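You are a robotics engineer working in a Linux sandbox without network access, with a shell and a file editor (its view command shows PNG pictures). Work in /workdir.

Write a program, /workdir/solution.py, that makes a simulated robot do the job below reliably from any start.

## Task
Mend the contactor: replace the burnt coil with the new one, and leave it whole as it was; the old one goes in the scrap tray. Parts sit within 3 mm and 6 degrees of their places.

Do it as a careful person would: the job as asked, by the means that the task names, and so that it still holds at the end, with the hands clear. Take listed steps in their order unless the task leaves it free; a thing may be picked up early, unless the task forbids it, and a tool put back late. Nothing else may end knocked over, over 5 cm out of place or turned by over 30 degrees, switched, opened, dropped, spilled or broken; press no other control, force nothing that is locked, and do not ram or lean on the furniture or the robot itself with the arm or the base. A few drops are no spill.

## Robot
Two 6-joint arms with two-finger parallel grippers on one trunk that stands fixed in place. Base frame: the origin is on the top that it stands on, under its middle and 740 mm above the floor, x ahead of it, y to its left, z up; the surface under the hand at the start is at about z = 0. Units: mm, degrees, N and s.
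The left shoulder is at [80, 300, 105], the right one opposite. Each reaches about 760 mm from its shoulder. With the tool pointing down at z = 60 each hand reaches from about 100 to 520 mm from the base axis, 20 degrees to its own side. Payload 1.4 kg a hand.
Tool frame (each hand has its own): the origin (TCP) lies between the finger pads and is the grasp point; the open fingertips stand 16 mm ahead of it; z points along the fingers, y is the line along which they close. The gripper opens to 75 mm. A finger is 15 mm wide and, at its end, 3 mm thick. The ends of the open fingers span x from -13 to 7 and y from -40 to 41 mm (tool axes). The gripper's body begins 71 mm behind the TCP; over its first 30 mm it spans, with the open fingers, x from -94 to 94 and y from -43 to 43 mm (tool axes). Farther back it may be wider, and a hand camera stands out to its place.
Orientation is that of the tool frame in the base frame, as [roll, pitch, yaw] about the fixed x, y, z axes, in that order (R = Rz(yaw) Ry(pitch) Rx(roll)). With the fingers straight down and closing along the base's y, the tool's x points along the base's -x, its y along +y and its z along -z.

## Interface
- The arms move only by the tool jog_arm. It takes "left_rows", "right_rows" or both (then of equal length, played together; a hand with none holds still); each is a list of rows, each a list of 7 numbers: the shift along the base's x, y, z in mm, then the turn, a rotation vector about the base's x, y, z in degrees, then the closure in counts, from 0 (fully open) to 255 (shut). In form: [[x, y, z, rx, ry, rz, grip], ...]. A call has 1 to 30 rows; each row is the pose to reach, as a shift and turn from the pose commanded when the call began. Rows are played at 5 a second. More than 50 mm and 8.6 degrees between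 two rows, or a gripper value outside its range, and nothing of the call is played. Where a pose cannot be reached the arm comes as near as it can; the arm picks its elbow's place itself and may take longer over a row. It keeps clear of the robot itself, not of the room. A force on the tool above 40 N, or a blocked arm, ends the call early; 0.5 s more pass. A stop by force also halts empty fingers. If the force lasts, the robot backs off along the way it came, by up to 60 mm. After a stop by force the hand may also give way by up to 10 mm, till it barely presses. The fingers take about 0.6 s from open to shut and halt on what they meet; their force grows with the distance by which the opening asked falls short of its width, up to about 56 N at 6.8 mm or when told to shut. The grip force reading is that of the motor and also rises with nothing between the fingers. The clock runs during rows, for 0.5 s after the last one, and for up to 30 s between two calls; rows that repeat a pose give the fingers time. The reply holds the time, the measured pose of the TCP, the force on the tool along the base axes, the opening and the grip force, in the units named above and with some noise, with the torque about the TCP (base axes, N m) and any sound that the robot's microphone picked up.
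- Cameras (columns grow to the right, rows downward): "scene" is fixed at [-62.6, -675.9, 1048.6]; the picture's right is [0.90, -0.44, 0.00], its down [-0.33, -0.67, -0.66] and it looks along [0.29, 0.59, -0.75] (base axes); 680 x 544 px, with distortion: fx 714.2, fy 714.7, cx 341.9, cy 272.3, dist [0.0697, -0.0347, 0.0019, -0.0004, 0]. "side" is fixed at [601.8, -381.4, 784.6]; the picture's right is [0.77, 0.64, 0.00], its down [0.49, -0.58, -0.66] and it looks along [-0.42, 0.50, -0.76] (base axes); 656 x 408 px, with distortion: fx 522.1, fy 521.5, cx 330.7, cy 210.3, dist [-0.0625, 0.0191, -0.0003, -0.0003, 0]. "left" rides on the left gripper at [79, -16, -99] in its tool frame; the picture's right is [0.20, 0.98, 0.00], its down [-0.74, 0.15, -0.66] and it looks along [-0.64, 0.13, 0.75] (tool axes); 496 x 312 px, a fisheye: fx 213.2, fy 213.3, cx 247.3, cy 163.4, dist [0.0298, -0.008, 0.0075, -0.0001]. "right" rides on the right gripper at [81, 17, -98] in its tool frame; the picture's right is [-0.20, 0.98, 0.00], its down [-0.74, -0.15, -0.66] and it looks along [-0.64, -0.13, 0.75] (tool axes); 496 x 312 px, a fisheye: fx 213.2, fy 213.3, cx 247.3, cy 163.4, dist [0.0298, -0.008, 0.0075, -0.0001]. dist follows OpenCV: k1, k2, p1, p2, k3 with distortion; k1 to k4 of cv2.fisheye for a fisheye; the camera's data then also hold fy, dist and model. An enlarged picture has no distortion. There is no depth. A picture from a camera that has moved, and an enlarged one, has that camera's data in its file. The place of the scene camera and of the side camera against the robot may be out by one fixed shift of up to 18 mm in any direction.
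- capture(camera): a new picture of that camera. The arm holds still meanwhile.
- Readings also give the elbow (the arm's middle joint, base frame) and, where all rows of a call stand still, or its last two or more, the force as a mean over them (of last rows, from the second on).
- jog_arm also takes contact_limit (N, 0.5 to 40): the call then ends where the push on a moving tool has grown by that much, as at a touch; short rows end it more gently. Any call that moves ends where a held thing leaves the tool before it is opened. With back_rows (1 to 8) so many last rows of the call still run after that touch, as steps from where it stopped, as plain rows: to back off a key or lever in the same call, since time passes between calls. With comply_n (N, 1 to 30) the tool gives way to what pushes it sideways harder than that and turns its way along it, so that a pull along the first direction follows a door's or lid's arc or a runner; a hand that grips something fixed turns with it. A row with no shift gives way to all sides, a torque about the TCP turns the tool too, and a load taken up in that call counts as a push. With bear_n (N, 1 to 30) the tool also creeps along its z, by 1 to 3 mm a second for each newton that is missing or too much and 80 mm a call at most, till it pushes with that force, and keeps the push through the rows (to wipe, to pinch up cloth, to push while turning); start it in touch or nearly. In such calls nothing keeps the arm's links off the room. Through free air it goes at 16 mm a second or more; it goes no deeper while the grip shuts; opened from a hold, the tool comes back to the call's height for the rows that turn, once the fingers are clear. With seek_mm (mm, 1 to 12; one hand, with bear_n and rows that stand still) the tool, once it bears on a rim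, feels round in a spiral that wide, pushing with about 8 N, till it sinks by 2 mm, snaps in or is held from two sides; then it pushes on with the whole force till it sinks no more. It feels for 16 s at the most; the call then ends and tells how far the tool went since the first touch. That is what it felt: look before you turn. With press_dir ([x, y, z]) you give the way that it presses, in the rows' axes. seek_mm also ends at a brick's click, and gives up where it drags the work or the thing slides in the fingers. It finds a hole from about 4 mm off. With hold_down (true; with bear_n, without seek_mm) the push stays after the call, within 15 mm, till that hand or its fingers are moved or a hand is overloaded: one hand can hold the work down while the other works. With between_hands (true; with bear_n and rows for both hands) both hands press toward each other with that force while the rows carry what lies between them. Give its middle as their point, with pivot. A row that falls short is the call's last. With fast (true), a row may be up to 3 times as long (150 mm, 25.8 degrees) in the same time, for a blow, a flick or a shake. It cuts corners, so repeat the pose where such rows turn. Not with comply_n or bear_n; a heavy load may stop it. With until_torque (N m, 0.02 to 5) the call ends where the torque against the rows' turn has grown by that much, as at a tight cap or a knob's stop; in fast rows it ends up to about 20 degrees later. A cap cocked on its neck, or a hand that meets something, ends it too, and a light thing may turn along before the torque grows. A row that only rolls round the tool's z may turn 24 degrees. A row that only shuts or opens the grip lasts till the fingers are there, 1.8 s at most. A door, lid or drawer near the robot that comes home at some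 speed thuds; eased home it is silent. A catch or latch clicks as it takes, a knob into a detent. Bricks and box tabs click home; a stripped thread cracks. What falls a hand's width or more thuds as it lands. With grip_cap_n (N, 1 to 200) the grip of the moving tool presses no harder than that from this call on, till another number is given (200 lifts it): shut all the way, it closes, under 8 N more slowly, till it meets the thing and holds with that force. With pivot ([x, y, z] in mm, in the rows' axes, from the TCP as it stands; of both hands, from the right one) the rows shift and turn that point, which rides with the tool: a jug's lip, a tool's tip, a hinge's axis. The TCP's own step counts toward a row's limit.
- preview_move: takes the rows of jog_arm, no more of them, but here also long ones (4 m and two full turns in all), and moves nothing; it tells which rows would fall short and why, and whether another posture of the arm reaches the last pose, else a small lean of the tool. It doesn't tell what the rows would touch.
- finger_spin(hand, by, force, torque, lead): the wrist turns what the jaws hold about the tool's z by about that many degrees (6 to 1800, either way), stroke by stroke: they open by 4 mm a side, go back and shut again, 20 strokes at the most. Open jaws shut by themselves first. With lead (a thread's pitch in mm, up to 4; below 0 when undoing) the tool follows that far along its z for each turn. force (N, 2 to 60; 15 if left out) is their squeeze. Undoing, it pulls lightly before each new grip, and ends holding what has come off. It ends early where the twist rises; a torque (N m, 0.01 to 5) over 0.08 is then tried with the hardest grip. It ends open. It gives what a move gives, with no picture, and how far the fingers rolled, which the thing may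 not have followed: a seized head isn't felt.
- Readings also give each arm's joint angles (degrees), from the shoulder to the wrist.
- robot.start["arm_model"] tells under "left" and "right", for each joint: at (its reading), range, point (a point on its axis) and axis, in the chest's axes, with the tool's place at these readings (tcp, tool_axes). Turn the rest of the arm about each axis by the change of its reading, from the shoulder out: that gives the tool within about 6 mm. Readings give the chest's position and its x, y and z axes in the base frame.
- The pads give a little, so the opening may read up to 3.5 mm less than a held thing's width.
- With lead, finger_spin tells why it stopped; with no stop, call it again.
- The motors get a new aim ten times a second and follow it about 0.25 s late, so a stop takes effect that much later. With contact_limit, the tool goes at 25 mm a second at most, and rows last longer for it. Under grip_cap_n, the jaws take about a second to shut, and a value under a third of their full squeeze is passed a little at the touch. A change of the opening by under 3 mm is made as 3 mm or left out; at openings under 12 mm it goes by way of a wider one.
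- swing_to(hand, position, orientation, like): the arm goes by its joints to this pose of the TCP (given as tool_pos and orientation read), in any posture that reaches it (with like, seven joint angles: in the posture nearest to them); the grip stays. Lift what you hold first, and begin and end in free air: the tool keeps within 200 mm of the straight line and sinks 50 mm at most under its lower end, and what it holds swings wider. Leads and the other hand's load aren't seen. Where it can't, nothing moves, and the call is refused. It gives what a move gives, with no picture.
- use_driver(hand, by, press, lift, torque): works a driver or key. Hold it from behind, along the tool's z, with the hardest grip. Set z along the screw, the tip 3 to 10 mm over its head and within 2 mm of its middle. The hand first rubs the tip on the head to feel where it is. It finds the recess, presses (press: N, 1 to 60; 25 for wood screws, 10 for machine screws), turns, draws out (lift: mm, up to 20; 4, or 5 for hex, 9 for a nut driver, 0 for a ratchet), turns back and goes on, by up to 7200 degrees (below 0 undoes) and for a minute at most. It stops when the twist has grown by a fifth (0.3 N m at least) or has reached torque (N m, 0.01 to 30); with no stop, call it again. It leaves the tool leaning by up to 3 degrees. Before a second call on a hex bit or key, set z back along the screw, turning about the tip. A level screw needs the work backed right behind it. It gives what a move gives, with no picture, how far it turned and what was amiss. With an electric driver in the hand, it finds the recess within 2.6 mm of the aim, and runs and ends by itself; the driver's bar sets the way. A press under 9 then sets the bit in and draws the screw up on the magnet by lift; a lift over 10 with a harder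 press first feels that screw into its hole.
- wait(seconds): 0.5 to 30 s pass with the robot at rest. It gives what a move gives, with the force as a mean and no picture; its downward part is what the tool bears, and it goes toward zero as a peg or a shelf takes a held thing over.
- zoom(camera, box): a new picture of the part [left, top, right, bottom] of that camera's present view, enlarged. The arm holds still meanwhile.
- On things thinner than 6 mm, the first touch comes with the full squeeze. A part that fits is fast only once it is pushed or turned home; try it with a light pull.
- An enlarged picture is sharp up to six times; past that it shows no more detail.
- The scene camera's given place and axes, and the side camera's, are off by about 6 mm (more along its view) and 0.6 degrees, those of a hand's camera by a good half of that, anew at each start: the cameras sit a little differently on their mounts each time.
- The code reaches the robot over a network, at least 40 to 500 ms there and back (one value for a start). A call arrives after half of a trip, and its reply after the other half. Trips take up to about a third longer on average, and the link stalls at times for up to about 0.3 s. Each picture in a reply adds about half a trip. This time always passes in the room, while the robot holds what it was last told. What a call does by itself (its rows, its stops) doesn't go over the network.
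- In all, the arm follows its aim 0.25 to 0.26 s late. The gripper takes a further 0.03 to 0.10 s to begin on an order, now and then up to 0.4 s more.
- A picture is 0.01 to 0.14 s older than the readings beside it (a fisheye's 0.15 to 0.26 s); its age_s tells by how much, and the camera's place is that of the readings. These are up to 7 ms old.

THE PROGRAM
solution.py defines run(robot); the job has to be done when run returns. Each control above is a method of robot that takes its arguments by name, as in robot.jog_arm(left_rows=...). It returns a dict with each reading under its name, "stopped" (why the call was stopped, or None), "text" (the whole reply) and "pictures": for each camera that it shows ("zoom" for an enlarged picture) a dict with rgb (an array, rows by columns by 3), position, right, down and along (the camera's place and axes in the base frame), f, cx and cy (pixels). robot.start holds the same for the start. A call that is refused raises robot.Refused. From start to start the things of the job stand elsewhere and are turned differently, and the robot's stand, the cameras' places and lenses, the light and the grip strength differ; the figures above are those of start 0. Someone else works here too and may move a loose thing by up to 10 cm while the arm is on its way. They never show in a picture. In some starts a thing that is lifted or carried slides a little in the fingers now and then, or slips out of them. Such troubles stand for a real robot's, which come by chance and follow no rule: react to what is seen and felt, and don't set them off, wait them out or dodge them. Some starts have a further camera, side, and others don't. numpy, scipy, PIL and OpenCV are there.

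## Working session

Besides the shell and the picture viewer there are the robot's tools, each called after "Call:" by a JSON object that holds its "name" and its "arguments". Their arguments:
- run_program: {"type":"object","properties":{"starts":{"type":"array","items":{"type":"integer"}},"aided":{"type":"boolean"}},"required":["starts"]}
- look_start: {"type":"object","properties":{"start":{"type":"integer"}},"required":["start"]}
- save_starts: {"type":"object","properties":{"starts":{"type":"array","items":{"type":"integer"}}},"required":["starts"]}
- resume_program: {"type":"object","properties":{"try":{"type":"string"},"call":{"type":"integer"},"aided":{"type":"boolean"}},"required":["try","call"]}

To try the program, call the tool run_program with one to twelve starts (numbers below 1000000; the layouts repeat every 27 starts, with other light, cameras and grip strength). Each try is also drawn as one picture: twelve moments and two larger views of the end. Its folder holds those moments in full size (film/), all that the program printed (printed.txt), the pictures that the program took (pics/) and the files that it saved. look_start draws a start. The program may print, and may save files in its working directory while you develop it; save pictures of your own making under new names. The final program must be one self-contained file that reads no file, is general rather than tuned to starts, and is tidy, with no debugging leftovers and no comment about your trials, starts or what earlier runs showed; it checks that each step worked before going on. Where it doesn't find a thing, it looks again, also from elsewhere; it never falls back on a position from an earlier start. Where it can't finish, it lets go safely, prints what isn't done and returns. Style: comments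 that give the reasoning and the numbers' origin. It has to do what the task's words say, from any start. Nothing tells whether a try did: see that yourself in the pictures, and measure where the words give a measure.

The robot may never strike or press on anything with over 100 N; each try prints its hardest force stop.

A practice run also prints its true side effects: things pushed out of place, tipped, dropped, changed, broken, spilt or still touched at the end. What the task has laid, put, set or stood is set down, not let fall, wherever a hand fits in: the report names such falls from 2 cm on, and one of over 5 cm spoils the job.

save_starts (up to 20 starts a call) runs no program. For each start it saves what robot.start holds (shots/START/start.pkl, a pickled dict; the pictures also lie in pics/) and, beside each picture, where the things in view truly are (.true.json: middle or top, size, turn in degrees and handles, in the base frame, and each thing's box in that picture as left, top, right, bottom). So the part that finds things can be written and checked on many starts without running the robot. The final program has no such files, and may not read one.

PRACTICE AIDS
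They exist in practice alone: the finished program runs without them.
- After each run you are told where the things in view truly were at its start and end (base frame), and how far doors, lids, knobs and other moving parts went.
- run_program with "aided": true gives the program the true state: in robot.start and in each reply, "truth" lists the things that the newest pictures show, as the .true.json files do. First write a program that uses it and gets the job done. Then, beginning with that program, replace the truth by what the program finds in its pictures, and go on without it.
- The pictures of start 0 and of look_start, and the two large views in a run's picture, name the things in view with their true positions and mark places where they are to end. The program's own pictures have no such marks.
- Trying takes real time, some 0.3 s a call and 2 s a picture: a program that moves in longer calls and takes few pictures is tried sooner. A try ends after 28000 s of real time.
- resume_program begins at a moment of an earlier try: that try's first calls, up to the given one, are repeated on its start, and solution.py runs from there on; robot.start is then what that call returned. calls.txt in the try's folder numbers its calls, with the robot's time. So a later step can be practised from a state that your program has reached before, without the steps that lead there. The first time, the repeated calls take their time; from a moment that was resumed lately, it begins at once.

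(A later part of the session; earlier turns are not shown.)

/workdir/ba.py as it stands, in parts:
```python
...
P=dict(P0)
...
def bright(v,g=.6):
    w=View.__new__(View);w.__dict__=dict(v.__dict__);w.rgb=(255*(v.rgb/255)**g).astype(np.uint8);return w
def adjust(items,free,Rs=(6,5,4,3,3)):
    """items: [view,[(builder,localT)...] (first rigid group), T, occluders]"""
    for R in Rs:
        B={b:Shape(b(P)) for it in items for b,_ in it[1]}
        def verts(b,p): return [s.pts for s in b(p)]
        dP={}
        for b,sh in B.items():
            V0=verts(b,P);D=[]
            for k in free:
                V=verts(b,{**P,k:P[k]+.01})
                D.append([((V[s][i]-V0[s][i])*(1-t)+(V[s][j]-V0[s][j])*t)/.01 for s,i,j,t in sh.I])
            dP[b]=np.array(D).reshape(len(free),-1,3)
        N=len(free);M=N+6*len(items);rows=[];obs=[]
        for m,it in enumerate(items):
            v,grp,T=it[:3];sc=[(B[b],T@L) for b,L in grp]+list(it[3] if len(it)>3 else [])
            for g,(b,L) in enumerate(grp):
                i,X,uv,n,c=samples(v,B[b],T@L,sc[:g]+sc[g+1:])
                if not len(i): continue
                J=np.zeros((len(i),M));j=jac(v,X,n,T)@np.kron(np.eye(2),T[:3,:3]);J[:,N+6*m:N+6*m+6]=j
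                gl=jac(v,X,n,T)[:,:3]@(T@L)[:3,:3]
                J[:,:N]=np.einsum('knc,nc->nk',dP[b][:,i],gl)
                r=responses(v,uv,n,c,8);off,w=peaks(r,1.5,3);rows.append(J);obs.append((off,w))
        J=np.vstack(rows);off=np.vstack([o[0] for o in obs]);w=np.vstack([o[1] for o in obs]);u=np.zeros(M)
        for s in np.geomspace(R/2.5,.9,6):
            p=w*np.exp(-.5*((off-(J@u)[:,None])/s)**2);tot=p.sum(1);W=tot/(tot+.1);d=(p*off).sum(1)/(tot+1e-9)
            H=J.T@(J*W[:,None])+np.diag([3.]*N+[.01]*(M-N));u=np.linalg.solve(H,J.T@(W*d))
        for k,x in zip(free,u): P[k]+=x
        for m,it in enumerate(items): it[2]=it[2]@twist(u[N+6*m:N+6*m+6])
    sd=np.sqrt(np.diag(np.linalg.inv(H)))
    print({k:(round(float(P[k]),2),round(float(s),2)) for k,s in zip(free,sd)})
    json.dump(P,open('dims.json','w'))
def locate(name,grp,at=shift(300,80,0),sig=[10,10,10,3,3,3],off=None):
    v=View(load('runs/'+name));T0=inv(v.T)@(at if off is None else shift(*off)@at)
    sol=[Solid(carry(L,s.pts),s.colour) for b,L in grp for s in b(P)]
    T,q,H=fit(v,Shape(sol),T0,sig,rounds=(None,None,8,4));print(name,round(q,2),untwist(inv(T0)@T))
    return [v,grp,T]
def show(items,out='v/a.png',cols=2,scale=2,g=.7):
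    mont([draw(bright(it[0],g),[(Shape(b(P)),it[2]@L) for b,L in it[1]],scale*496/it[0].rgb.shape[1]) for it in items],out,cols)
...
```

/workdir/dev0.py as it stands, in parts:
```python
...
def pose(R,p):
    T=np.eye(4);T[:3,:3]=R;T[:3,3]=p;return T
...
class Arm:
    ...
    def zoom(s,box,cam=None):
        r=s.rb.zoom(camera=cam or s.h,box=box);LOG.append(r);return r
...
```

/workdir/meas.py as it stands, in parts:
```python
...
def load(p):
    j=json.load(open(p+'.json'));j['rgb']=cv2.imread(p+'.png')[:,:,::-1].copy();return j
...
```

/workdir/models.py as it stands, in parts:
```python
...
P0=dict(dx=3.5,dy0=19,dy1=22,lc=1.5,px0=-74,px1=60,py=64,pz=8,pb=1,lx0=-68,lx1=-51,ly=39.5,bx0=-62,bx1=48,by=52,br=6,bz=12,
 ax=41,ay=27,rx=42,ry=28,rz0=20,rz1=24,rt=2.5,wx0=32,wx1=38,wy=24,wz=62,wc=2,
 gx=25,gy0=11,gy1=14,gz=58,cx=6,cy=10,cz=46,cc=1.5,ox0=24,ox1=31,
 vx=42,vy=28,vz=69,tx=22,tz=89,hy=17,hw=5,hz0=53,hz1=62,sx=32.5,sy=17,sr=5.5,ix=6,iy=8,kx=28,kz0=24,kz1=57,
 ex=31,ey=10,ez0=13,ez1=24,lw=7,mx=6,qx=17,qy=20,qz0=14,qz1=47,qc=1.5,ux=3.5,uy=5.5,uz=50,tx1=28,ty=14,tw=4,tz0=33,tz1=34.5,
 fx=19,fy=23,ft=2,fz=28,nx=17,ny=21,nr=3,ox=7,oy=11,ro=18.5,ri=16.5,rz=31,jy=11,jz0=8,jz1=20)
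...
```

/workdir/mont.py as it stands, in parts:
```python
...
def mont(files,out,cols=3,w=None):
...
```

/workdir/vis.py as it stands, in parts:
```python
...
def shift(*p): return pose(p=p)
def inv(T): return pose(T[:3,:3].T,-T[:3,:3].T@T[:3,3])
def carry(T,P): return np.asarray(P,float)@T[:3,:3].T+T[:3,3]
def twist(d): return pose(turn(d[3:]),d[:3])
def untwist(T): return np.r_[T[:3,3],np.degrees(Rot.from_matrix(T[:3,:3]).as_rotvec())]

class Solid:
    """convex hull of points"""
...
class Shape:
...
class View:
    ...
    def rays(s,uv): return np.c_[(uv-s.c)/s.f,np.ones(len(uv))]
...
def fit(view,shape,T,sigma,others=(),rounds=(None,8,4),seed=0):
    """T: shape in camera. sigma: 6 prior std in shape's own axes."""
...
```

Call:
{"name": "run_program", "arguments": {"starts": [0,1,2,3,4,5,6,7], "aided": true}}

```text
start 0: the program ran to its end; ended at 7 s after 8 calls; force stops 0; side effects: none; picture: runs/007_start0/film.png
truly, at the start (base frame, mm): new coil middle [371.0, 173.0, 16.0], turned 78.0 degrees; contactor cover middle [300.0, 80.0, 69.0], turned -90.0 degrees; scrap tray top [285.0, -127.0, 3.0], turned -109.0 degrees; scrap tray middle [285.0, -127.0, 18.0], turned -109.0 degrees; leaflet middle [567.0, 107.0, 133.0], turned -88.0 degrees; green coil middle [150.0, -380.0, 25.0], turned 9.0 degrees
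truly, at the end (base frame, mm): new coil middle [371.0, 173.0, 16.0], turned 78.0 degrees; contactor cover middle [300.0, 80.0, 69.0], turned -90.0 degrees; scrap tray top [285.0, -127.0, 3.0], turned -109.0 degrees; green coil middle [150.0, -380.0, 25.0], turned 9.0 degrees; scrap tray middle [285.0, -127.0, 18.0], turned -109.0 degrees; leaflet middle [567.0, 107.0, 133.0], turned -88.0 degrees
rel t 1.8 p [277.1, 294.7, 124.0] o [-179.5, -13.2, -180.0] F [3.3, 0.8, 0.5] w 75.0 0.0 stop None []
grip t 3.4 p [275.5, 294.8, 123.9] o [-179.6, -13.3, 180.0] F [1.7, 0.2, 0.4] w 30.2 0.0 stop None []
{'left_tool_pos': [275.5, 294.8, 123.9], 'left_orientation': [-179.6, -13.3, 180.0], 'left_contact_force': [1.7, 0.2, 0.4], 'left_mean force': [2.81, 0.15, 0.57], 'left_ft_torque': [-0.02, 0.0, -0.04], 'left_grip_width': 30.2, 'left_grip_force': 0.0, 'left_elbow': [122.0, 298.9, 365.9], "left joints allow a turn about the tool's z of": [110.0, -100.0]}
rel t 5.4 p [282.3, -297.3, 127.1] o [179.9, -13.2, 179.8] F [3.0, 0.3, 1.2] w 75.0 0.3 stop None []
grip t 7.0 p [281.8, -297.1, 127.5] o [179.9, -13.3, 179.8] F [1.2, 0.5, 0.7] w 30.2 0.1 stop None []
{'right_tool_pos': [281.8, -297.1, 127.5], 'right_orientation': [179.9, -13.3, 179.8], 'right_contact_force': [1.2, 0.5, 0.7], 'right_mean force': [1.86, -0.08, 0.58], 'right_ft_torque': [-0.02, -0.01, 0.0], 'right_grip_width': 30.2, 'right_grip_force': 0.1, 'right_elbow': [127.9, -299.2, 365.0], "right joints allow a turn about the tool's z of": [80.0, -90.0]}

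start 1: the program ran to its end; ended at 7 s after 8 calls; force stops 0; side effects: none; picture: runs/007_start1/film.png
truly, at the start (base frame, mm): new coil middle [133.0, -31.0, 16.0], turned 52.0 degrees; contactor cover middle [250.0, -20.0, 69.0], turned -90.0 degrees; scrap tray top [269.0, -176.0, 3.0], turned -88.0 degrees; scrap tray middle [269.0, -176.0, 18.0], turned -88.0 degrees; leaflet middle [485.0, -103.0, 133.0], turned -88.0 degrees; green coil middle [100.0, -480.0, 25.0], turned 9.0 degrees
truly, at the end (base frame, mm): new coil middle [133.0, -31.0, 16.0], turned 52.0 degrees; contactor cover middle [250.0, -20.0, 69.0], turned -90.0 degrees; scrap tray top [269.0, -176.0, 3.0], turned -88.0 degrees; scrap tray middle [269.0, -176.0, 18.0], turned -88.0 degrees; green coil middle [100.0, -480.0, 25.0], turned 9.0 degrees; leaflet middle [485.0, -103.0, 133.0], turned -88.0 degrees
rel t 1.8 p [277.8, 296.3, 129.1] o [-179.7, -12.6, -180.0] F [1.7, -0.4, 0.7] w 75.0 0.1 stop None []
grip t 3.4 p [275.9, 296.2, 129.3] o [-179.7, -12.9, -179.9] F [1.7, 0.3, 1.2] w 30.1 0.1 stop None []
{'left_tool_pos': [275.9, 296.2, 129.3], 'left_orientation': [-179.7, -12.9, -179.9], 'left_contact_force': [1.7, 0.3, 1.2], 'left_mean force': [1.73, 0.25, 0.39], 'left_ft_torque': [0.02, 0.01, -0.01], 'left_grip_width': 30.1, 'left_grip_force': 0.1, 'left_elbow': [121.0, 299.0, 366.1], "left joints allow a turn about the tool's z of": [90.0, -90.0]}
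rel t 5.3 p [277.2, -295.0, 128.8] o [179.6, -13.6, -179.9] F [3.1, 0.5, 1.4] w 75.0 0.0 stop None []
grip t 7.0 p [275.7, -295.1, 129.2] o [179.7, -14.0, 179.9] F [1.8, 0.5, 1.3] w 30.5 0.1 stop None []
{'right_tool_pos': [275.7, -295.1, 129.2], 'right_orientation': [179.7, -14.0, 179.9], 'right_contact_force': [1.8, 0.5, 1.3], 'right_mean force': [1.73, 0.01, 0.49], 'right_ft_torque': [0.0, 0.02, -0.02], 'right_grip_width': 30.5, 'right_grip_force': 0.1, 'right_elbow': [125.1, -298.9, 364.9], "right joints allow a turn about the tool's z of": [60.0, -60.0]}

start 2: the program ran to its end; ended at 8 s after 8 calls; force stops 0; side effects: none; picture: runs/007_start2/film.png
truly, at the start (base frame, mm): new coil middle [449.0, 88.0, 16.0], turned 144.0 degrees; contactor cover middle [350.0, 80.0, 69.0], turned -90.0 degrees; scrap tray top [263.0, -184.0, 3.0], turned -90.0 degrees; scrap tray middle [263.0, -184.0, 18.0], turned -90.0 degrees; green coil middle [200.0, -380.0, 25.0], turned 9.0 degrees; leaflet middle [603.0, 7.0, 133.0], turned -90.0 degrees
truly, at the end (base frame, mm): new coil middle [449.0, 88.0, 16.0], turned 144.0 degrees; contactor cover middle [350.0, 80.0, 69.0], turned -90.0 degrees; scrap tray top [263.0, -184.0, 3.0], turned -90.0 degrees; green coil middle [200.0, -380.0, 25.0], turned 9.0 degrees; scrap tray middle [263.0, -184.0, 18.0], turned -90.0 degrees; leaflet middle [603.0, 7.0, 133.0], turned -90.0 degrees
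rel t 1.8 p [278.1, 295.4, 120.7] o [-179.5, -12.9, 180.0] F [2.2, 0.1, 1.3] w 75.0 0.0 stop None []
grip t 3.7 p [276.8, 295.2, 121.7] o [-179.6, -13.0, 180.0] F [1.2, 0.5, -0.4] w 30.6 0.2 stop None []
{'left_tool_pos': [276.8, 295.2, 121.7], 'left_orientation': [-179.6, -13.0, 180.0], 'left_contact_force': [1.2, 0.5, -0.4], 'left_mean force': [1.57, 0.09, 0.35], 'left_ft_torque': [-0.01, -0.01, 0.0], 'left_grip_width': 30.6, 'left_grip_force': 0.2, 'left_elbow': [122.0, 298.9, 366.2], "left joints allow a turn about the tool's z of": [120.0, -120.0]}
rel t 5.7 p [281.4, -296.0, 126.6] o [179.6, -13.8, 179.9] F [2.3, 0.0, 0.1] w 75.0 0.1 stop None []
grip t 7.6 p [280.6, -296.1, 126.9] o [179.6, -13.8, 179.9] F [1.6, 0.5, 0.6] w 30.2 0.1 stop None []
{'right_tool_pos': [280.6, -296.1, 126.9], 'right_orientation': [179.6, -13.8, 179.9], 'right_contact_force': [1.6, 0.5, 0.6], 'right_mean force': [1.68, 0.05, 0.4], 'right_ft_torque': [0.02, -0.03, 0.03], 'right_grip_width': 30.2, 'right_grip_force': 0.1, 'right_elbow': [129.0, -299.0, 364.0], "right joints allow a turn about the tool's z of": [80.0, -80.0]}

start 3: the program ran to its end; ended at 7 s after 8 calls; force stops 0; side effects: none; picture: runs/007_start3/film.png
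truly, at the start (base frame, mm): new coil middle [272.0, 251.0, 16.0], turned 92.0 degrees; contactor cover middle [300.0, -20.0, 69.0], turned -90.0 degrees; scrap tray top [250.0, -314.0, 3.0], turned -107.0 degrees; scrap tray middle [250.0, -314.0, 18.0], turned -107.0 degrees; leaflet middle [551.0, 82.0, 133.0], turned -88.0 degrees; green coil middle [150.0, -480.0, 25.0], turned 9.0 degrees
truly, at the end (base frame, mm): new coil middle [272.0, 251.0, 16.0], turned 92.0 degrees; contactor cover middle [300.0, -20.0, 69.0], turned -90.0 degrees; scrap tray top [250.0, -314.0, 3.0], turned -107.0 degrees; scrap tray middle [250.0, -314.0, 18.0], turned -107.0 degrees; green coil middle [150.0, -480.0, 25.0], turned 9.0 degrees; leaflet middle [551.0, 82.0, 133.0], turned -88.0 degrees
rel t 1.8 p [280.2, 295.8, 119.8] o [-179.7, -12.8, 179.9] F [4.3, 0.4, 1.3] w 75.1 0.0 stop None []
grip t 3.5 p [278.5, 295.6, 119.8] o [-179.8, -13.1, 179.9] F [0.3, 0.1, -0.6] w 30.3 0.1 stop None []
{'left_tool_pos': [278.5, 295.6, 119.8], 'left_orientation': [-179.8, -13.1, 179.9], 'left_contact_force': [0.3, 0.1, -0.6], 'left_mean force': [0.9, 0.12, 0.11], 'left_ft_torque': [0.02, 0.01, -0.01], 'left_grip_width': 30.3, 'left_grip_force': 0.1, 'left_elbow': [125.0, 299.2, 365.1], "left joints allow a turn about the tool's z of": [120.0, -120.0]}
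rel t 5.3 p [282.2, -294.2, 127.8] o [179.6, -13.2, -179.9] F [1.4, -1.3, 0.3] w 75.1 0.1 stop None []
grip t 7.0 p [280.7, -294.3, 127.3] o [179.6, -13.4, -179.9] F [0.7, -0.6, -0.1] w 29.9 0.1 stop None []
{'right_tool_pos': [280.7, -294.3, 127.3], 'right_orientation': [179.6, -13.4, -179.9], 'right_contact_force': [0.7, -0.6, -0.1], 'right_mean force': [1.42, -0.27, 0.25], 'right_ft_torque': [0.01, 0.0, -0.03], 'right_grip_width': 29.9, 'right_grip_force': 0.1, 'right_elbow': [128.0, -299.0, 365.1], "right joints allow a turn about the tool's z of": [90.0, -90.0]}

start 4: the program ran to its end; ended at 8 s after 8 calls; force stops 0; side effects: none; picture: runs/007_start4/film.png
truly, at the start (base frame, mm): new coil middle [250.0, 79.0, 16.0], turned -160.0 degrees; contactor cover middle [300.0, -70.0, 69.0], turned -90.0 degrees; scrap tray top [468.0, -320.0, 3.0], turned -100.0 degrees; scrap tray middle [468.0, -320.0, 18.0], turned -100.0 degrees; leaflet middle [504.0, 12.0, 133.0], turned -99.0 degrees; green coil middle [150.0, -530.0, 25.0], turned 9.0 degrees
truly, at the end (base frame, mm): new coil middle [250.0, 79.0, 16.0], turned -160.0 degrees; contactor cover middle [300.0, -70.0, 69.0], turned -90.0 degrees; scrap tray top [468.0, -320.0, 3.0], turned -100.0 degrees; scrap tray middle [468.0, -320.0, 18.0], turned -100.0 degrees; green coil middle [150.0, -530.0, 25.0], turned 9.0 degrees; leaflet middle [504.0, 12.0, 133.0], turned -99.0 degrees
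rel t 1.8 p [281.1, 295.0, 129.6] o [-179.7, -12.1, 180.0] F [1.7, 1.1, 1.2] w 74.9 0.0 stop None []
grip t 3.6 p [279.7, 295.0, 129.8] o [-179.6, -12.5, 180.0] F [2.3, 0.8, -0.2] w 30.4 0.0 stop None []
{'left_tool_pos': [279.7, 295.0, 129.8], 'left_orientation': [-179.6, -12.5, 180.0], 'left_contact_force': [2.3, 0.8, -0.2], 'left_mean force': [1.68, 0.18, 0.39], 'left_ft_torque': [0.01, 0.02, 0.01], 'left_grip_width': 30.4, 'left_grip_force': 0.0, 'left_elbow': [123.0, 299.2, 366.1], "left joints allow a turn about the tool's z of": [90.0, -90.0]}
rel t 5.7 p [278.4, -296.9, 128.9] o [179.3, -14.1, -179.0] F [0.8, -0.4, 0.4] w 74.9 0.2 stop None []
grip t 7.5 p [277.0, -296.7, 128.5] o [179.3, -14.3, -178.9] F [2.0, 0.1, 1.4] w 29.4 0.0 stop None []
{'right_tool_pos': [277.0, -296.7, 128.5], 'right_orientation': [179.3, -14.3, -178.9], 'right_contact_force': [2.0, 0.1, 1.4], 'right_mean force': [2.48, 0.01, 0.44], 'right_ft_torque': [-0.02, -0.03, -0.03], 'right_grip_width': 29.4, 'right_grip_force': 0.0, 'right_elbow': [127.1, -299.0, 365.1], "right joints allow a turn about the tool's z of": [60.0, -50.0]}

start 5: the program ran to its end; ended at 7 s after 8 calls; force stops 0; side effects: none; picture: runs/007_start5/film.png
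truly, at the start (base frame, mm): new coil middle [454.0, -113.0, 16.0], turned 166.0 degrees; contactor cover middle [350.0, 30.0, 69.0], turned -90.0 degrees; scrap tray top [273.0, -230.0, 3.0], turned -124.0 degrees; scrap tray middle [273.0, -230.0, 18.0], turned -124.0 degrees; green coil middle [200.0, -430.0, 25.0], turned 9.0 degrees; leaflet middle [620.0, 111.0, 133.0], turned -92.0 degrees
truly, at the end (base frame, mm): new coil middle [454.0, -113.0, 16.0], turned 166.0 degrees; contactor cover middle [350.0, 30.0, 69.0], turned -90.0 degrees; scrap tray top [273.0, -230.0, 3.0], turned -124.0 degrees; scrap tray middle [273.0, -230.0, 18.0], turned -124.0 degrees; green coil middle [200.0, -430.0, 25.0], turned 9.0 degrees; leaflet middle [620.0, 111.0, 133.0], turned -92.0 degrees
rel t 1.8 p [280.1, 296.2, 121.7] o [-179.5, -12.8, 179.9] F [2.7, 0.3, 0.4] w 75.1 0.0 stop None []
grip t 3.3 p [279.2, 296.0, 121.2] o [-179.5, -12.9, 179.9] F [2.3, -0.1, -0.2] w 30.2 0.2 stop None []
{'left_tool_pos': [279.2, 296.0, 121.2], 'left_orientation': [-179.5, -12.9, 179.9], 'left_contact_force': [2.3, -0.1, -0.2], 'left_mean force': [1.84, -0.16, 0.31], 'left_ft_torque': [-0.01, -0.01, 0.02], 'left_grip_width': 30.2, 'left_grip_force': 0.2, 'left_elbow': [124.0, 298.9, 365.1], "left joints allow a turn about the tool's z of": [120.0, -120.0]}
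rel t 5.2 p [280.7, -295.2, 126.7] o [179.1, -13.4, -178.7] F [2.7, -0.8, 1.2] w 75.1 0.0 stop None []
grip t 6.9 p [280.2, -295.4, 126.9] o [179.1, -13.4, -178.7] F [2.4, 0.1, 0.6] w 30.5 0.0 stop None []
{'right_tool_pos': [280.2, -295.4, 126.9], 'right_orientation': [179.1, -13.4, -178.7], 'right_contact_force': [2.4, 0.1, 0.6], 'right_mean force': [2.72, 0.09, 0.59], 'right_ft_torque': [0.02, 0.0, -0.02], 'right_grip_width': 30.5, 'right_grip_force': 0.0, 'right_elbow': [127.1, -299.0, 364.9], "right joints allow a turn about the tool's z of": [90.0, -90.0]}

start 6: the program ran to its end; ended at 9 s after 8 calls; force stops 0; side effects: none; picture: runs/007_start6/film.png
truly, at the start (base frame, mm): new coil middle [397.0, 81.0, 16.0], turned 137.0 degrees; contactor cover middle [350.0, -20.0, 69.0], turned -90.0 degrees; scrap tray top [464.0, -309.0, 3.0], turned -48.0 degrees; scrap tray middle [464.0, -309.0, 18.0], turned -48.0 degrees; green coil middle [200.0, -480.0, 25.0], turned 9.0 degrees; leaflet middle [622.0, 51.0, 133.0], turned -89.0 degrees
truly, at the end (base frame, mm): new coil middle [397.0, 81.0, 16.0], turned 137.0 degrees; contactor cover middle [350.0, -20.0, 69.0], turned -90.0 degrees; scrap tray top [464.0, -309.0, 3.0], turned -48.0 degrees; scrap tray middle [464.0, -309.0, 18.0], turned -48.0 degrees; green coil middle [200.0, -480.0, 25.0], turned 9.0 degrees; leaflet middle [622.0, 51.0, 133.0], turned -89.0 degrees
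rel t 1.8 p [278.4, 296.1, 121.8] o [-179.5, -13.3, -179.7] F [4.4, -1.4, 0.8] w 75.0 0.0 stop None []
grip t 4.1 p [277.5, 296.1, 121.5] o [-179.5, -13.5, -179.7] F [2.4, -0.5, 1.1] w 30.3 0.3 stop None []
{'left_tool_pos': [277.5, 296.1, 121.5], 'left_orientation': [-179.5, -13.5, -179.7], 'left_contact_force': [2.4, -0.5, 1.1], 'left_mean force': [2.56, -0.47, 0.58], 'left_ft_torque': [0.03, 0.0, 0.02], 'left_grip_width': 30.3, 'left_grip_force': 0.3, 'left_elbow': [125.0, 300.0, 365.2], "left joints allow a turn about the tool's z of": [120.0, -120.0]}
rel t 6.4 p [280.4, -296.7, 129.1] o [179.7, -13.6, 179.8] F [1.5, 0.0, 0.4] w 75.0 0.0 stop None []
grip t 8.4 p [278.9, -296.4, 128.6] o [179.7, -13.8, 179.9] F [1.1, 1.0, 0.2] w 30.3 0.1 stop None []
{'right_tool_pos': [278.9, -296.4, 128.6], 'right_orientation': [179.7, -13.8, 179.9], 'right_contact_force': [1.1, 1.0, 0.2], 'right_mean force': [1.89, 0.38, 0.33], 'right_ft_torque': [-0.03, -0.03, 0.03], 'right_grip_width': 30.3, 'right_grip_force': 0.1, 'right_elbow': [127.1, -298.9, 365.0], "right joints allow a turn about the tool's z of": [70.0, -70.0]}

start 7: the program ran to its end; ended at 12 s after 8 calls; force stops 0; side effects: none; picture: runs/007_start7/film.png
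truly, at the start (base frame, mm): new coil middle [330.0, 143.0, 16.0], turned -21.0 degrees; contactor cover middle [350.0, 30.0, 69.0], turned -90.0 degrees; scrap tray top [377.0, -206.0, 3.0], turned -105.0 degrees; scrap tray middle [377.0, -206.0, 18.0], turned -105.0 degrees; green coil middle [200.0, -430.0, 25.0], turned 9.0 degrees; leaflet middle [598.0, 86.0, 133.0], turned -94.0 degrees
truly, at the end (base frame, mm): new coil middle [330.0, 143.0, 16.0], turned -21.0 degrees; contactor cover middle [350.0, 30.0, 69.0], turned -90.0 degrees; scrap tray top [377.0, -206.0, 3.0], turned -105.0 degrees; scrap tray middle [377.0, -206.0, 18.0], turned -105.0 degrees; green coil middle [200.0, -430.0, 25.0], turned 9.0 degrees; leaflet middle [598.0, 86.0, 133.0], turned -94.0 degrees
rel t 2.0 p [281.4, 293.7, 121.9] o [-179.4, -12.5, 179.8] F [2.0, 0.2, 0.5] w 75.0 0.1 stop None []
grip t 4.5 p [279.6, 293.7, 121.7] o [-179.4, -12.8, 179.9] F [0.8, 0.2, 0.6] w 30.0 0.1 stop None []
{'left_tool_pos': [279.6, 293.7, 121.7], 'left_orientation': [-179.4, -12.8, 179.9], 'left_contact_force': [0.8, 0.2, 0.6], 'left_mean force': [1.28, 0.33, 0.11], 'left_ft_torque': [0.02, 0.0, -0.01], 'left_grip_width': 30.0, 'left_grip_force': 0.1, 'left_elbow': [124.0, 298.8, 364.9], "left joints allow a turn about the tool's z of": [120.0, -120.0]}
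rel t 7.5 p [281.6, -296.6, 128.5] o [179.7, -13.5, 179.8] F [3.0, -0.4, 1.1] w 75.0 0.0 stop None []
grip t 10.6 p [280.1, -296.8, 127.9] o [179.8, -13.7, 179.8] F [1.1, 0.3, 0.4] w 29.6 0.2 stop None []
{'right_tool_pos': [280.1, -296.8, 127.9], 'right_orientation': [179.8, -13.7, 179.8], 'right_contact_force': [1.1, 0.3, 0.4], 'right_mean force': [2.03, -0.05, 0.36], 'right_ft_torque': [0.01, -0.02, 0.0], 'right_grip_width': 29.6, 'right_grip_force': 0.2, 'right_elbow': [127.9, -299.1, 364.9], "right joints allow a turn about the tool's z of": [80.0, -80.0]}
```

```bash
cd /workdir; cat > t6.py <<'E'
from ba import *
import pickle
from meas import onp
P.update(ft=3,fz=28,nx=18.6,ny=21.7,nr=6.5,ox=6.6,oy=10.6,ro=18.2,ri=16,jy=10.6,jz0=9,jz1=21,dx=4,dy0=18.2,dy1=22);json.dump(P,open('dims.json','w'))
M={}
for h in('left','right'):
    A=[]
    for i in range(20):
        s=pickle.load(open(f'shots/{i}/start.pkl','rb'));p=s['pictures'][h]
        T=pose(Rot.from_euler('xyz',s[h+'_orientation'],degrees=True).as_matrix(),s[h+'_tool_pos'])
        A.append(untwist(inv(T)@View(p).T))
    A=np.array(A);print(h,A.mean(0),A.std(0));M[h]=twist(A.mean(0))
pickle.dump(M,open('mount.pkl','wb'))
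d='006_start0/pics/';G=[(base,I)]
a=locate(d+'138_zoom',G,off=(5,8,-3));b=locate(d+'139_zoom',G,off=(-3,10,5),sig=[5,5,5,2,2,2])
tool=inv(a[2])@inv(M['left']);cam=inv(tool)@inv(b[2]);print(untwist(tool))
v=b[0]
for u in [(598-450,602-450),(645-450,578-450),(655-450,585-450),(720-450,705-450),(790-450,865-450),(555-450,700-450),(495-450,890-450)]:
    r=cam[:3,:3]@v.rays(np.array([u])*496/450)[0];y=-23-3-max(0,u[1]-150)*.04;print(u,cam[:3,3]+r*(y-cam[1,3])/r[1])
ims=[]
for n,h in(('003','left'),('006','left'),('009','right'),('012','right')):
    f=sorted(__import__('glob').glob('runs/007_start4/pics/*zoom.png'))[len(ims)]
    v=View(load(f[:-4]));im=bright(v,.6).rgb[:,:,::-1].copy();im=cv2.resize(im,None,fx=1.6,fy=1.6,interpolation=cv2.INTER_CUBIC)
    w=37.5 if len(ims)%2==0 else 14.9
    for s in(-1,1):
        for x in(-20,-10,0,10,20):
            for z in(-40,-30,-20,-10,0,10,16):
                q=v.px(carry(inv(M[h]),[x,s*w,z]))*1.6;cv2.circle(im,tuple(map(int,q)),3 if x==0 else 1,(0,0,255) if z!=0 else (0,255,0),-1)
    ims.append(im)
mont(ims[:2],'v/a.png',2)
E
python3 t6.py
```

```text
left [ 78.98 -16.34 -98.3  -34.34 -27.94  74.7 ] [0.39 0.37 0.31 0.06 0.05 0.05]
right [ 78.97  16.33 -99.65 -29.51 -36.25  96.82] [0.89 0.66 0.88 0.07 0.07 0.06]
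006_start0/pics/138_zoom 0.81 [ 2.27 -2.37 -1.27  1.86  1.12  0.55]
006_start0/pics/139_zoom 0.39 [ 1.3  -0.2   1.32  1.3   0.83 -2.48]
[ -1.18   2.22  45.45   0.51 163.92  -2.47]
(148, 152) [ -9.15 -26.08  20.1 ]
(195, 128) [  1.57 -26.    20.4 ]
(205, 135) [  2.73 -26.    17.93]
(270, 255) [  3.29 -30.2  -13.55]
(340, 415) [  1.32 -36.6  -48.42]
(105, 250) [-25.02 -30.     2.31]
(45, 440) [-48.42 -37.6  -30.82]
```

View /workdir/v/a.png

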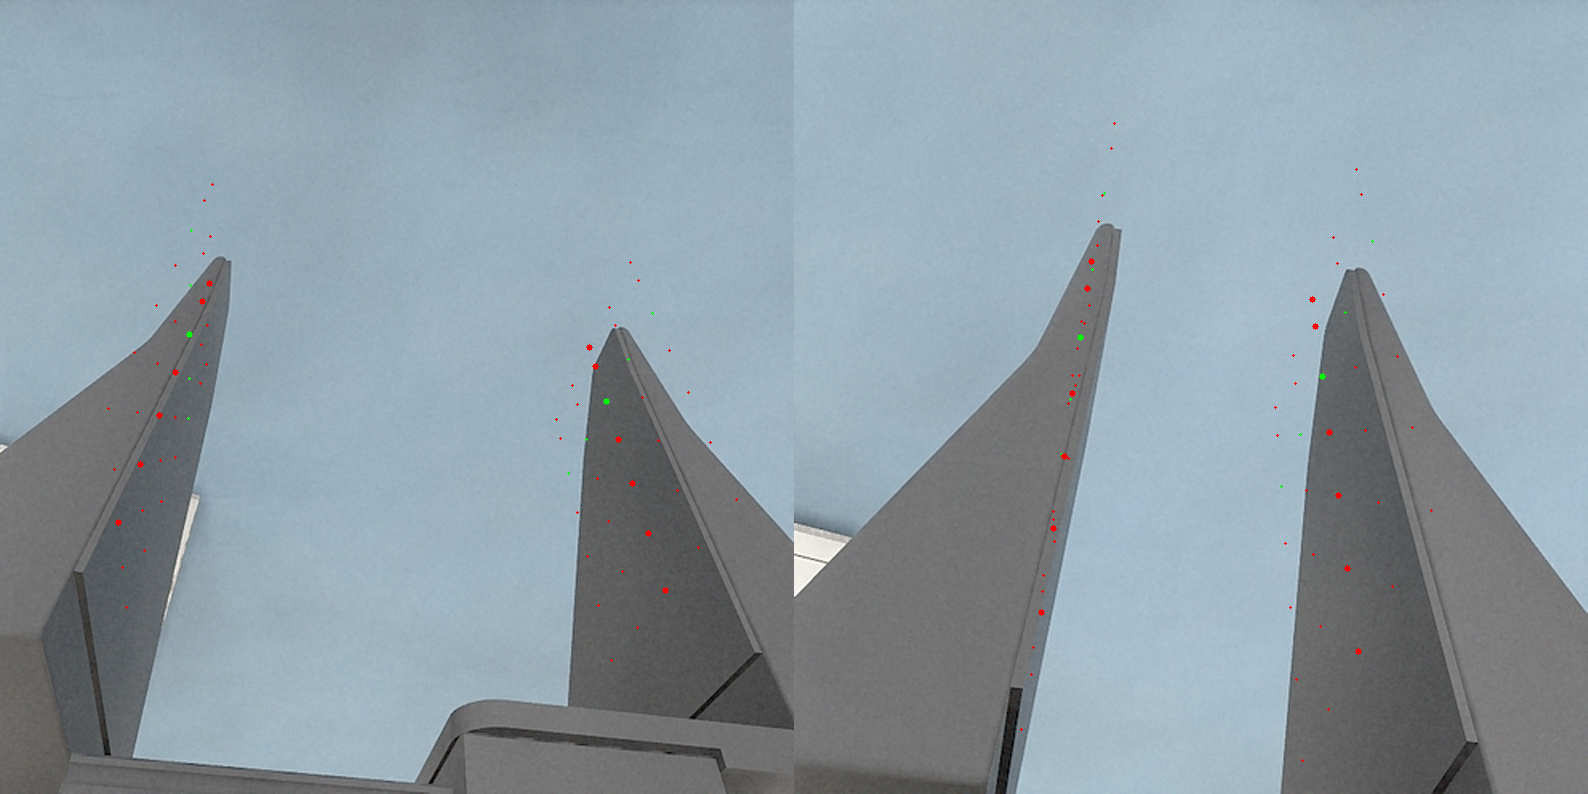

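```bash
cd /workdir; cat >> models.py <<'E'
P0.update(xf=7,fa=.02,t0=3,t1=9,z1=-5,t2=35,xb0=-4.5,xb1=-42,fzt=16,xf2=7)
FI=(70,70,72)
def finger(p,s=1):
    p=type('P',(),p)
    def ring(z,t):
        k=(p.fzt-z)/51;xb=p.xb0+(p.xb1-p.xb0)*k;y=p.fa*(p.fzt-z);xf=p.xf+(p.xf2-p.xf)*k
        return [(xf,s*y,z),(xb,s*y,z),(xf,s*(y+t),z),(xb*.5,s*(y+t*.5),z)]
    return [Solid(ring(p.fzt,p.t0)+ring(p.z1,p.t1),FI),Solid(ring(p.z1,p.t1)+ring(-45,p.t2),FI)]
def fingerm(p): return finger(p,-1)
E
cat > t7.py <<'E'
from ba import *
import pickle,glob,re,ba
M=pickle.load(open('mount.pkl','rb'))
its=[];nom=[]
for i in range(8):
    ws=[float(x) for x in re.findall(r' w ([\d.]+)',open(f'runs/007_start{i}/printed.txt').read())]
    for k,f in enumerate(sorted(glob.glob(f'runs/007_start{i}/pics/*zoom.png'))):
        h='left' if k<2 else 'right';v=View(load(f[:-4]));w=ws[k]/2
        grp=[(finger,shift(0,w,0)),(fingerm,shift(0,-w,0))]
        S=Shape([Solid(carry(L,s.pts),s.colour) for b,L in grp for s in b(P)])
        T,q,H=fit(v,S,inv(M[h]),[2,2,2,.3,.3,.3],rounds=(None,None,8))
        its.append([v,grp,T]);nom.append(inv(M[h]))
src=open('ba.py').read()
src=src[src.index('def adjust'):src.index('def locate')].replace("np.diag([3.]*N+[.01]*(M-N));u=np.linalg.solve(H,J.T@(W*d))","np.diag(PR);u=np.linalg.solve(H,J.T@(W*d)-PR*np.r_[np.zeros(N),np.ravel([untwist(inv(a)@b[2]) for a,b in zip(nom,items)])])").replace("rows=[];obs=[]","rows=[];obs=[];PR=np.r_[[.3]*N,[1,1,1,60,60,60]*len(items)]")
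exec(src)
adjust(its,'xf xf2 fa t0 t1 z1 t2 xb0 xb1'.split(),(16,12,10,8,6,5,4,4,3))
D=np.array([untwist(inv(a)@b[2]) for a,b in zip(nom,its)])
print(D[:,:3].reshape(8,12));print(D.reshape(8,2,2,6).mean((0,2)),D.std(0))
show([its[k] for k in(16,19)],scale=1.5,g=.6)
E
python3 t7.py
```

```text
{'xf': (4.91, 0.16), 'xf2': (7.38, 0.17), 'fa': (0.03, 0.0), 't0': (3.37, 0.03), 't1': (4.72, 0.03), 'z1': (2.83, 0.08), 't2': (23.93, 0.07), 'xb0': (-7.38, 0.17), 'xb1': (-47.39, 0.19)}
[[-3.68 -1.29  3.9  -3.35 -0.85  3.28  1.29  1.48  4.16  1.72  1.12  3.32]
 [-0.41 -2.81  2.93 -0.16 -2.32  2.41  2.21  2.57  2.96  2.38  2.08  2.74]
 [ 1.37 -0.01  2.86  1.93  0.38  2.74  3.45 -1.37  0.55  2.63 -1.54  0.3 ]
 [-5.56 -3.32  4.5  -5.64 -2.79  4.48  1.85 -1.95 -1.16  1.49 -2.25 -0.53]
 [-0.91  3.22  2.78 -1.16  3.36  2.84  0.17  2.96 -3.76  0.46  2.52 -4.06]
 [ 1.61 -2.02  5.41  1.99 -1.58  5.23 -1.19  0.15 -0.31 -1.31 -1.89  7.66]
 [-3.88 -1.28  2.52 -3.02 -0.93  2.15  1.78 -0.84 -2.58  1.54 -1.06 -2.2 ]
 [ 0.79 -0.72  0.91  0.5  -0.43  1.15  0.03  1.4  -4.7   0.29  1.01 -4.3 ]]
[[-1.22 -0.84  3.13  0.14  0.06  0.48]
 [ 1.17  0.28 -0.12  0.05  0.03 -0.43]] [2.34 1.89 3.05 0.55 0.15 0.65]
```

View /workdir/v/a.png

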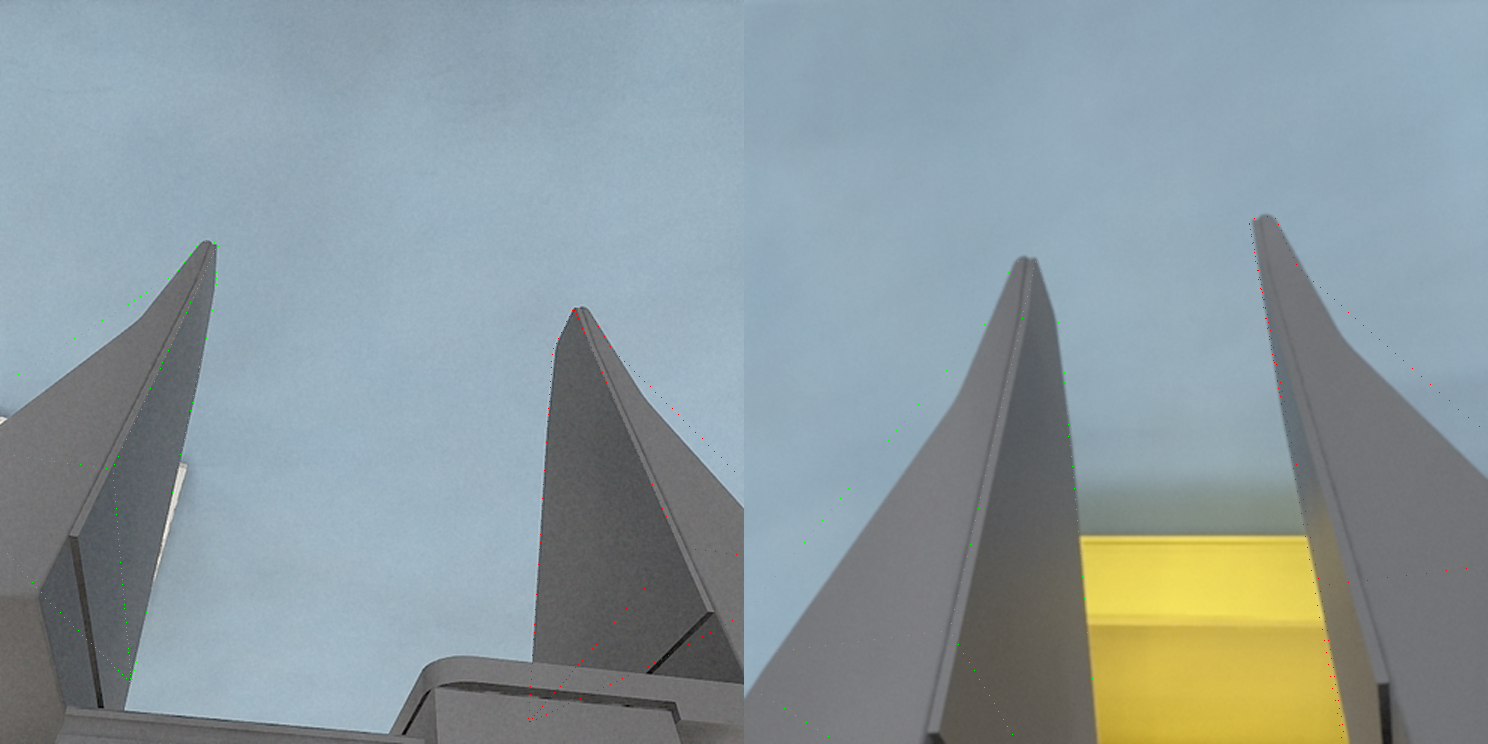

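```bash
cd /workdir; sed -i 's/^its=\[\];nom=\[\]/its=[];nom=[];P.update(xf=6,xf2=7,z1=-8,t1=6,t2=19,t0=3,xb0=-6,xb1=-45,fa=.03)/' t7.py; python3 t7.py
```

```text
{'xf': (4.61, 0.16), 'xf2': (6.91, 0.17), 'fa': (0.03, 0.0), 't0': (3.57, 0.02), 't1': (6.3, 0.02), 'z1': (-10.01, 0.07), 't2': (18.08, 0.03), 'xb0': (-7.53, 0.17), 'xb1': (-47.77, 0.19)}
[[-3.45 -1.29  3.65 -4.44 -0.82  4.11  1.57  1.49  3.83  0.78  1.14  5.37]
 [-0.16 -2.83  2.68 -0.21 -2.75  2.69  2.5   2.58  2.85  2.1   2.42  3.61]
 [ 1.63 -0.02  2.59  0.99  0.44  3.85  3.43 -1.21 -0.61  2.82 -1.61  0.67]
 [-5.31 -3.34  4.24 -5.61 -3.25  4.56  2.14 -1.95 -1.43  1.97 -2.12 -1.  ]
 [-0.64  3.23  2.43 -0.75  3.33  2.37  0.48  2.96 -4.07 -0.4   2.55 -3.35]
 [ 1.86 -2.03  5.14  1.67 -1.91  5.63 -0.84 -1.66  7.6  -1.24 -1.99  8.62]
 [-3.67 -1.24  2.47 -4.05 -0.89  3.22  2.05 -0.83 -2.75  1.72 -1.13 -1.99]
 [ 1.08 -0.74  0.58  0.65 -0.34  1.74  0.32  1.41 -5.1  -0.6   0.99 -3.87]]
[[-1.28 -0.9   3.25 -0.05  0.05  0.22]
 [ 1.17  0.19  0.52  0.16  0.06 -0.27]] [2.41 1.96 3.36 0.33 0.21 0.38]
```

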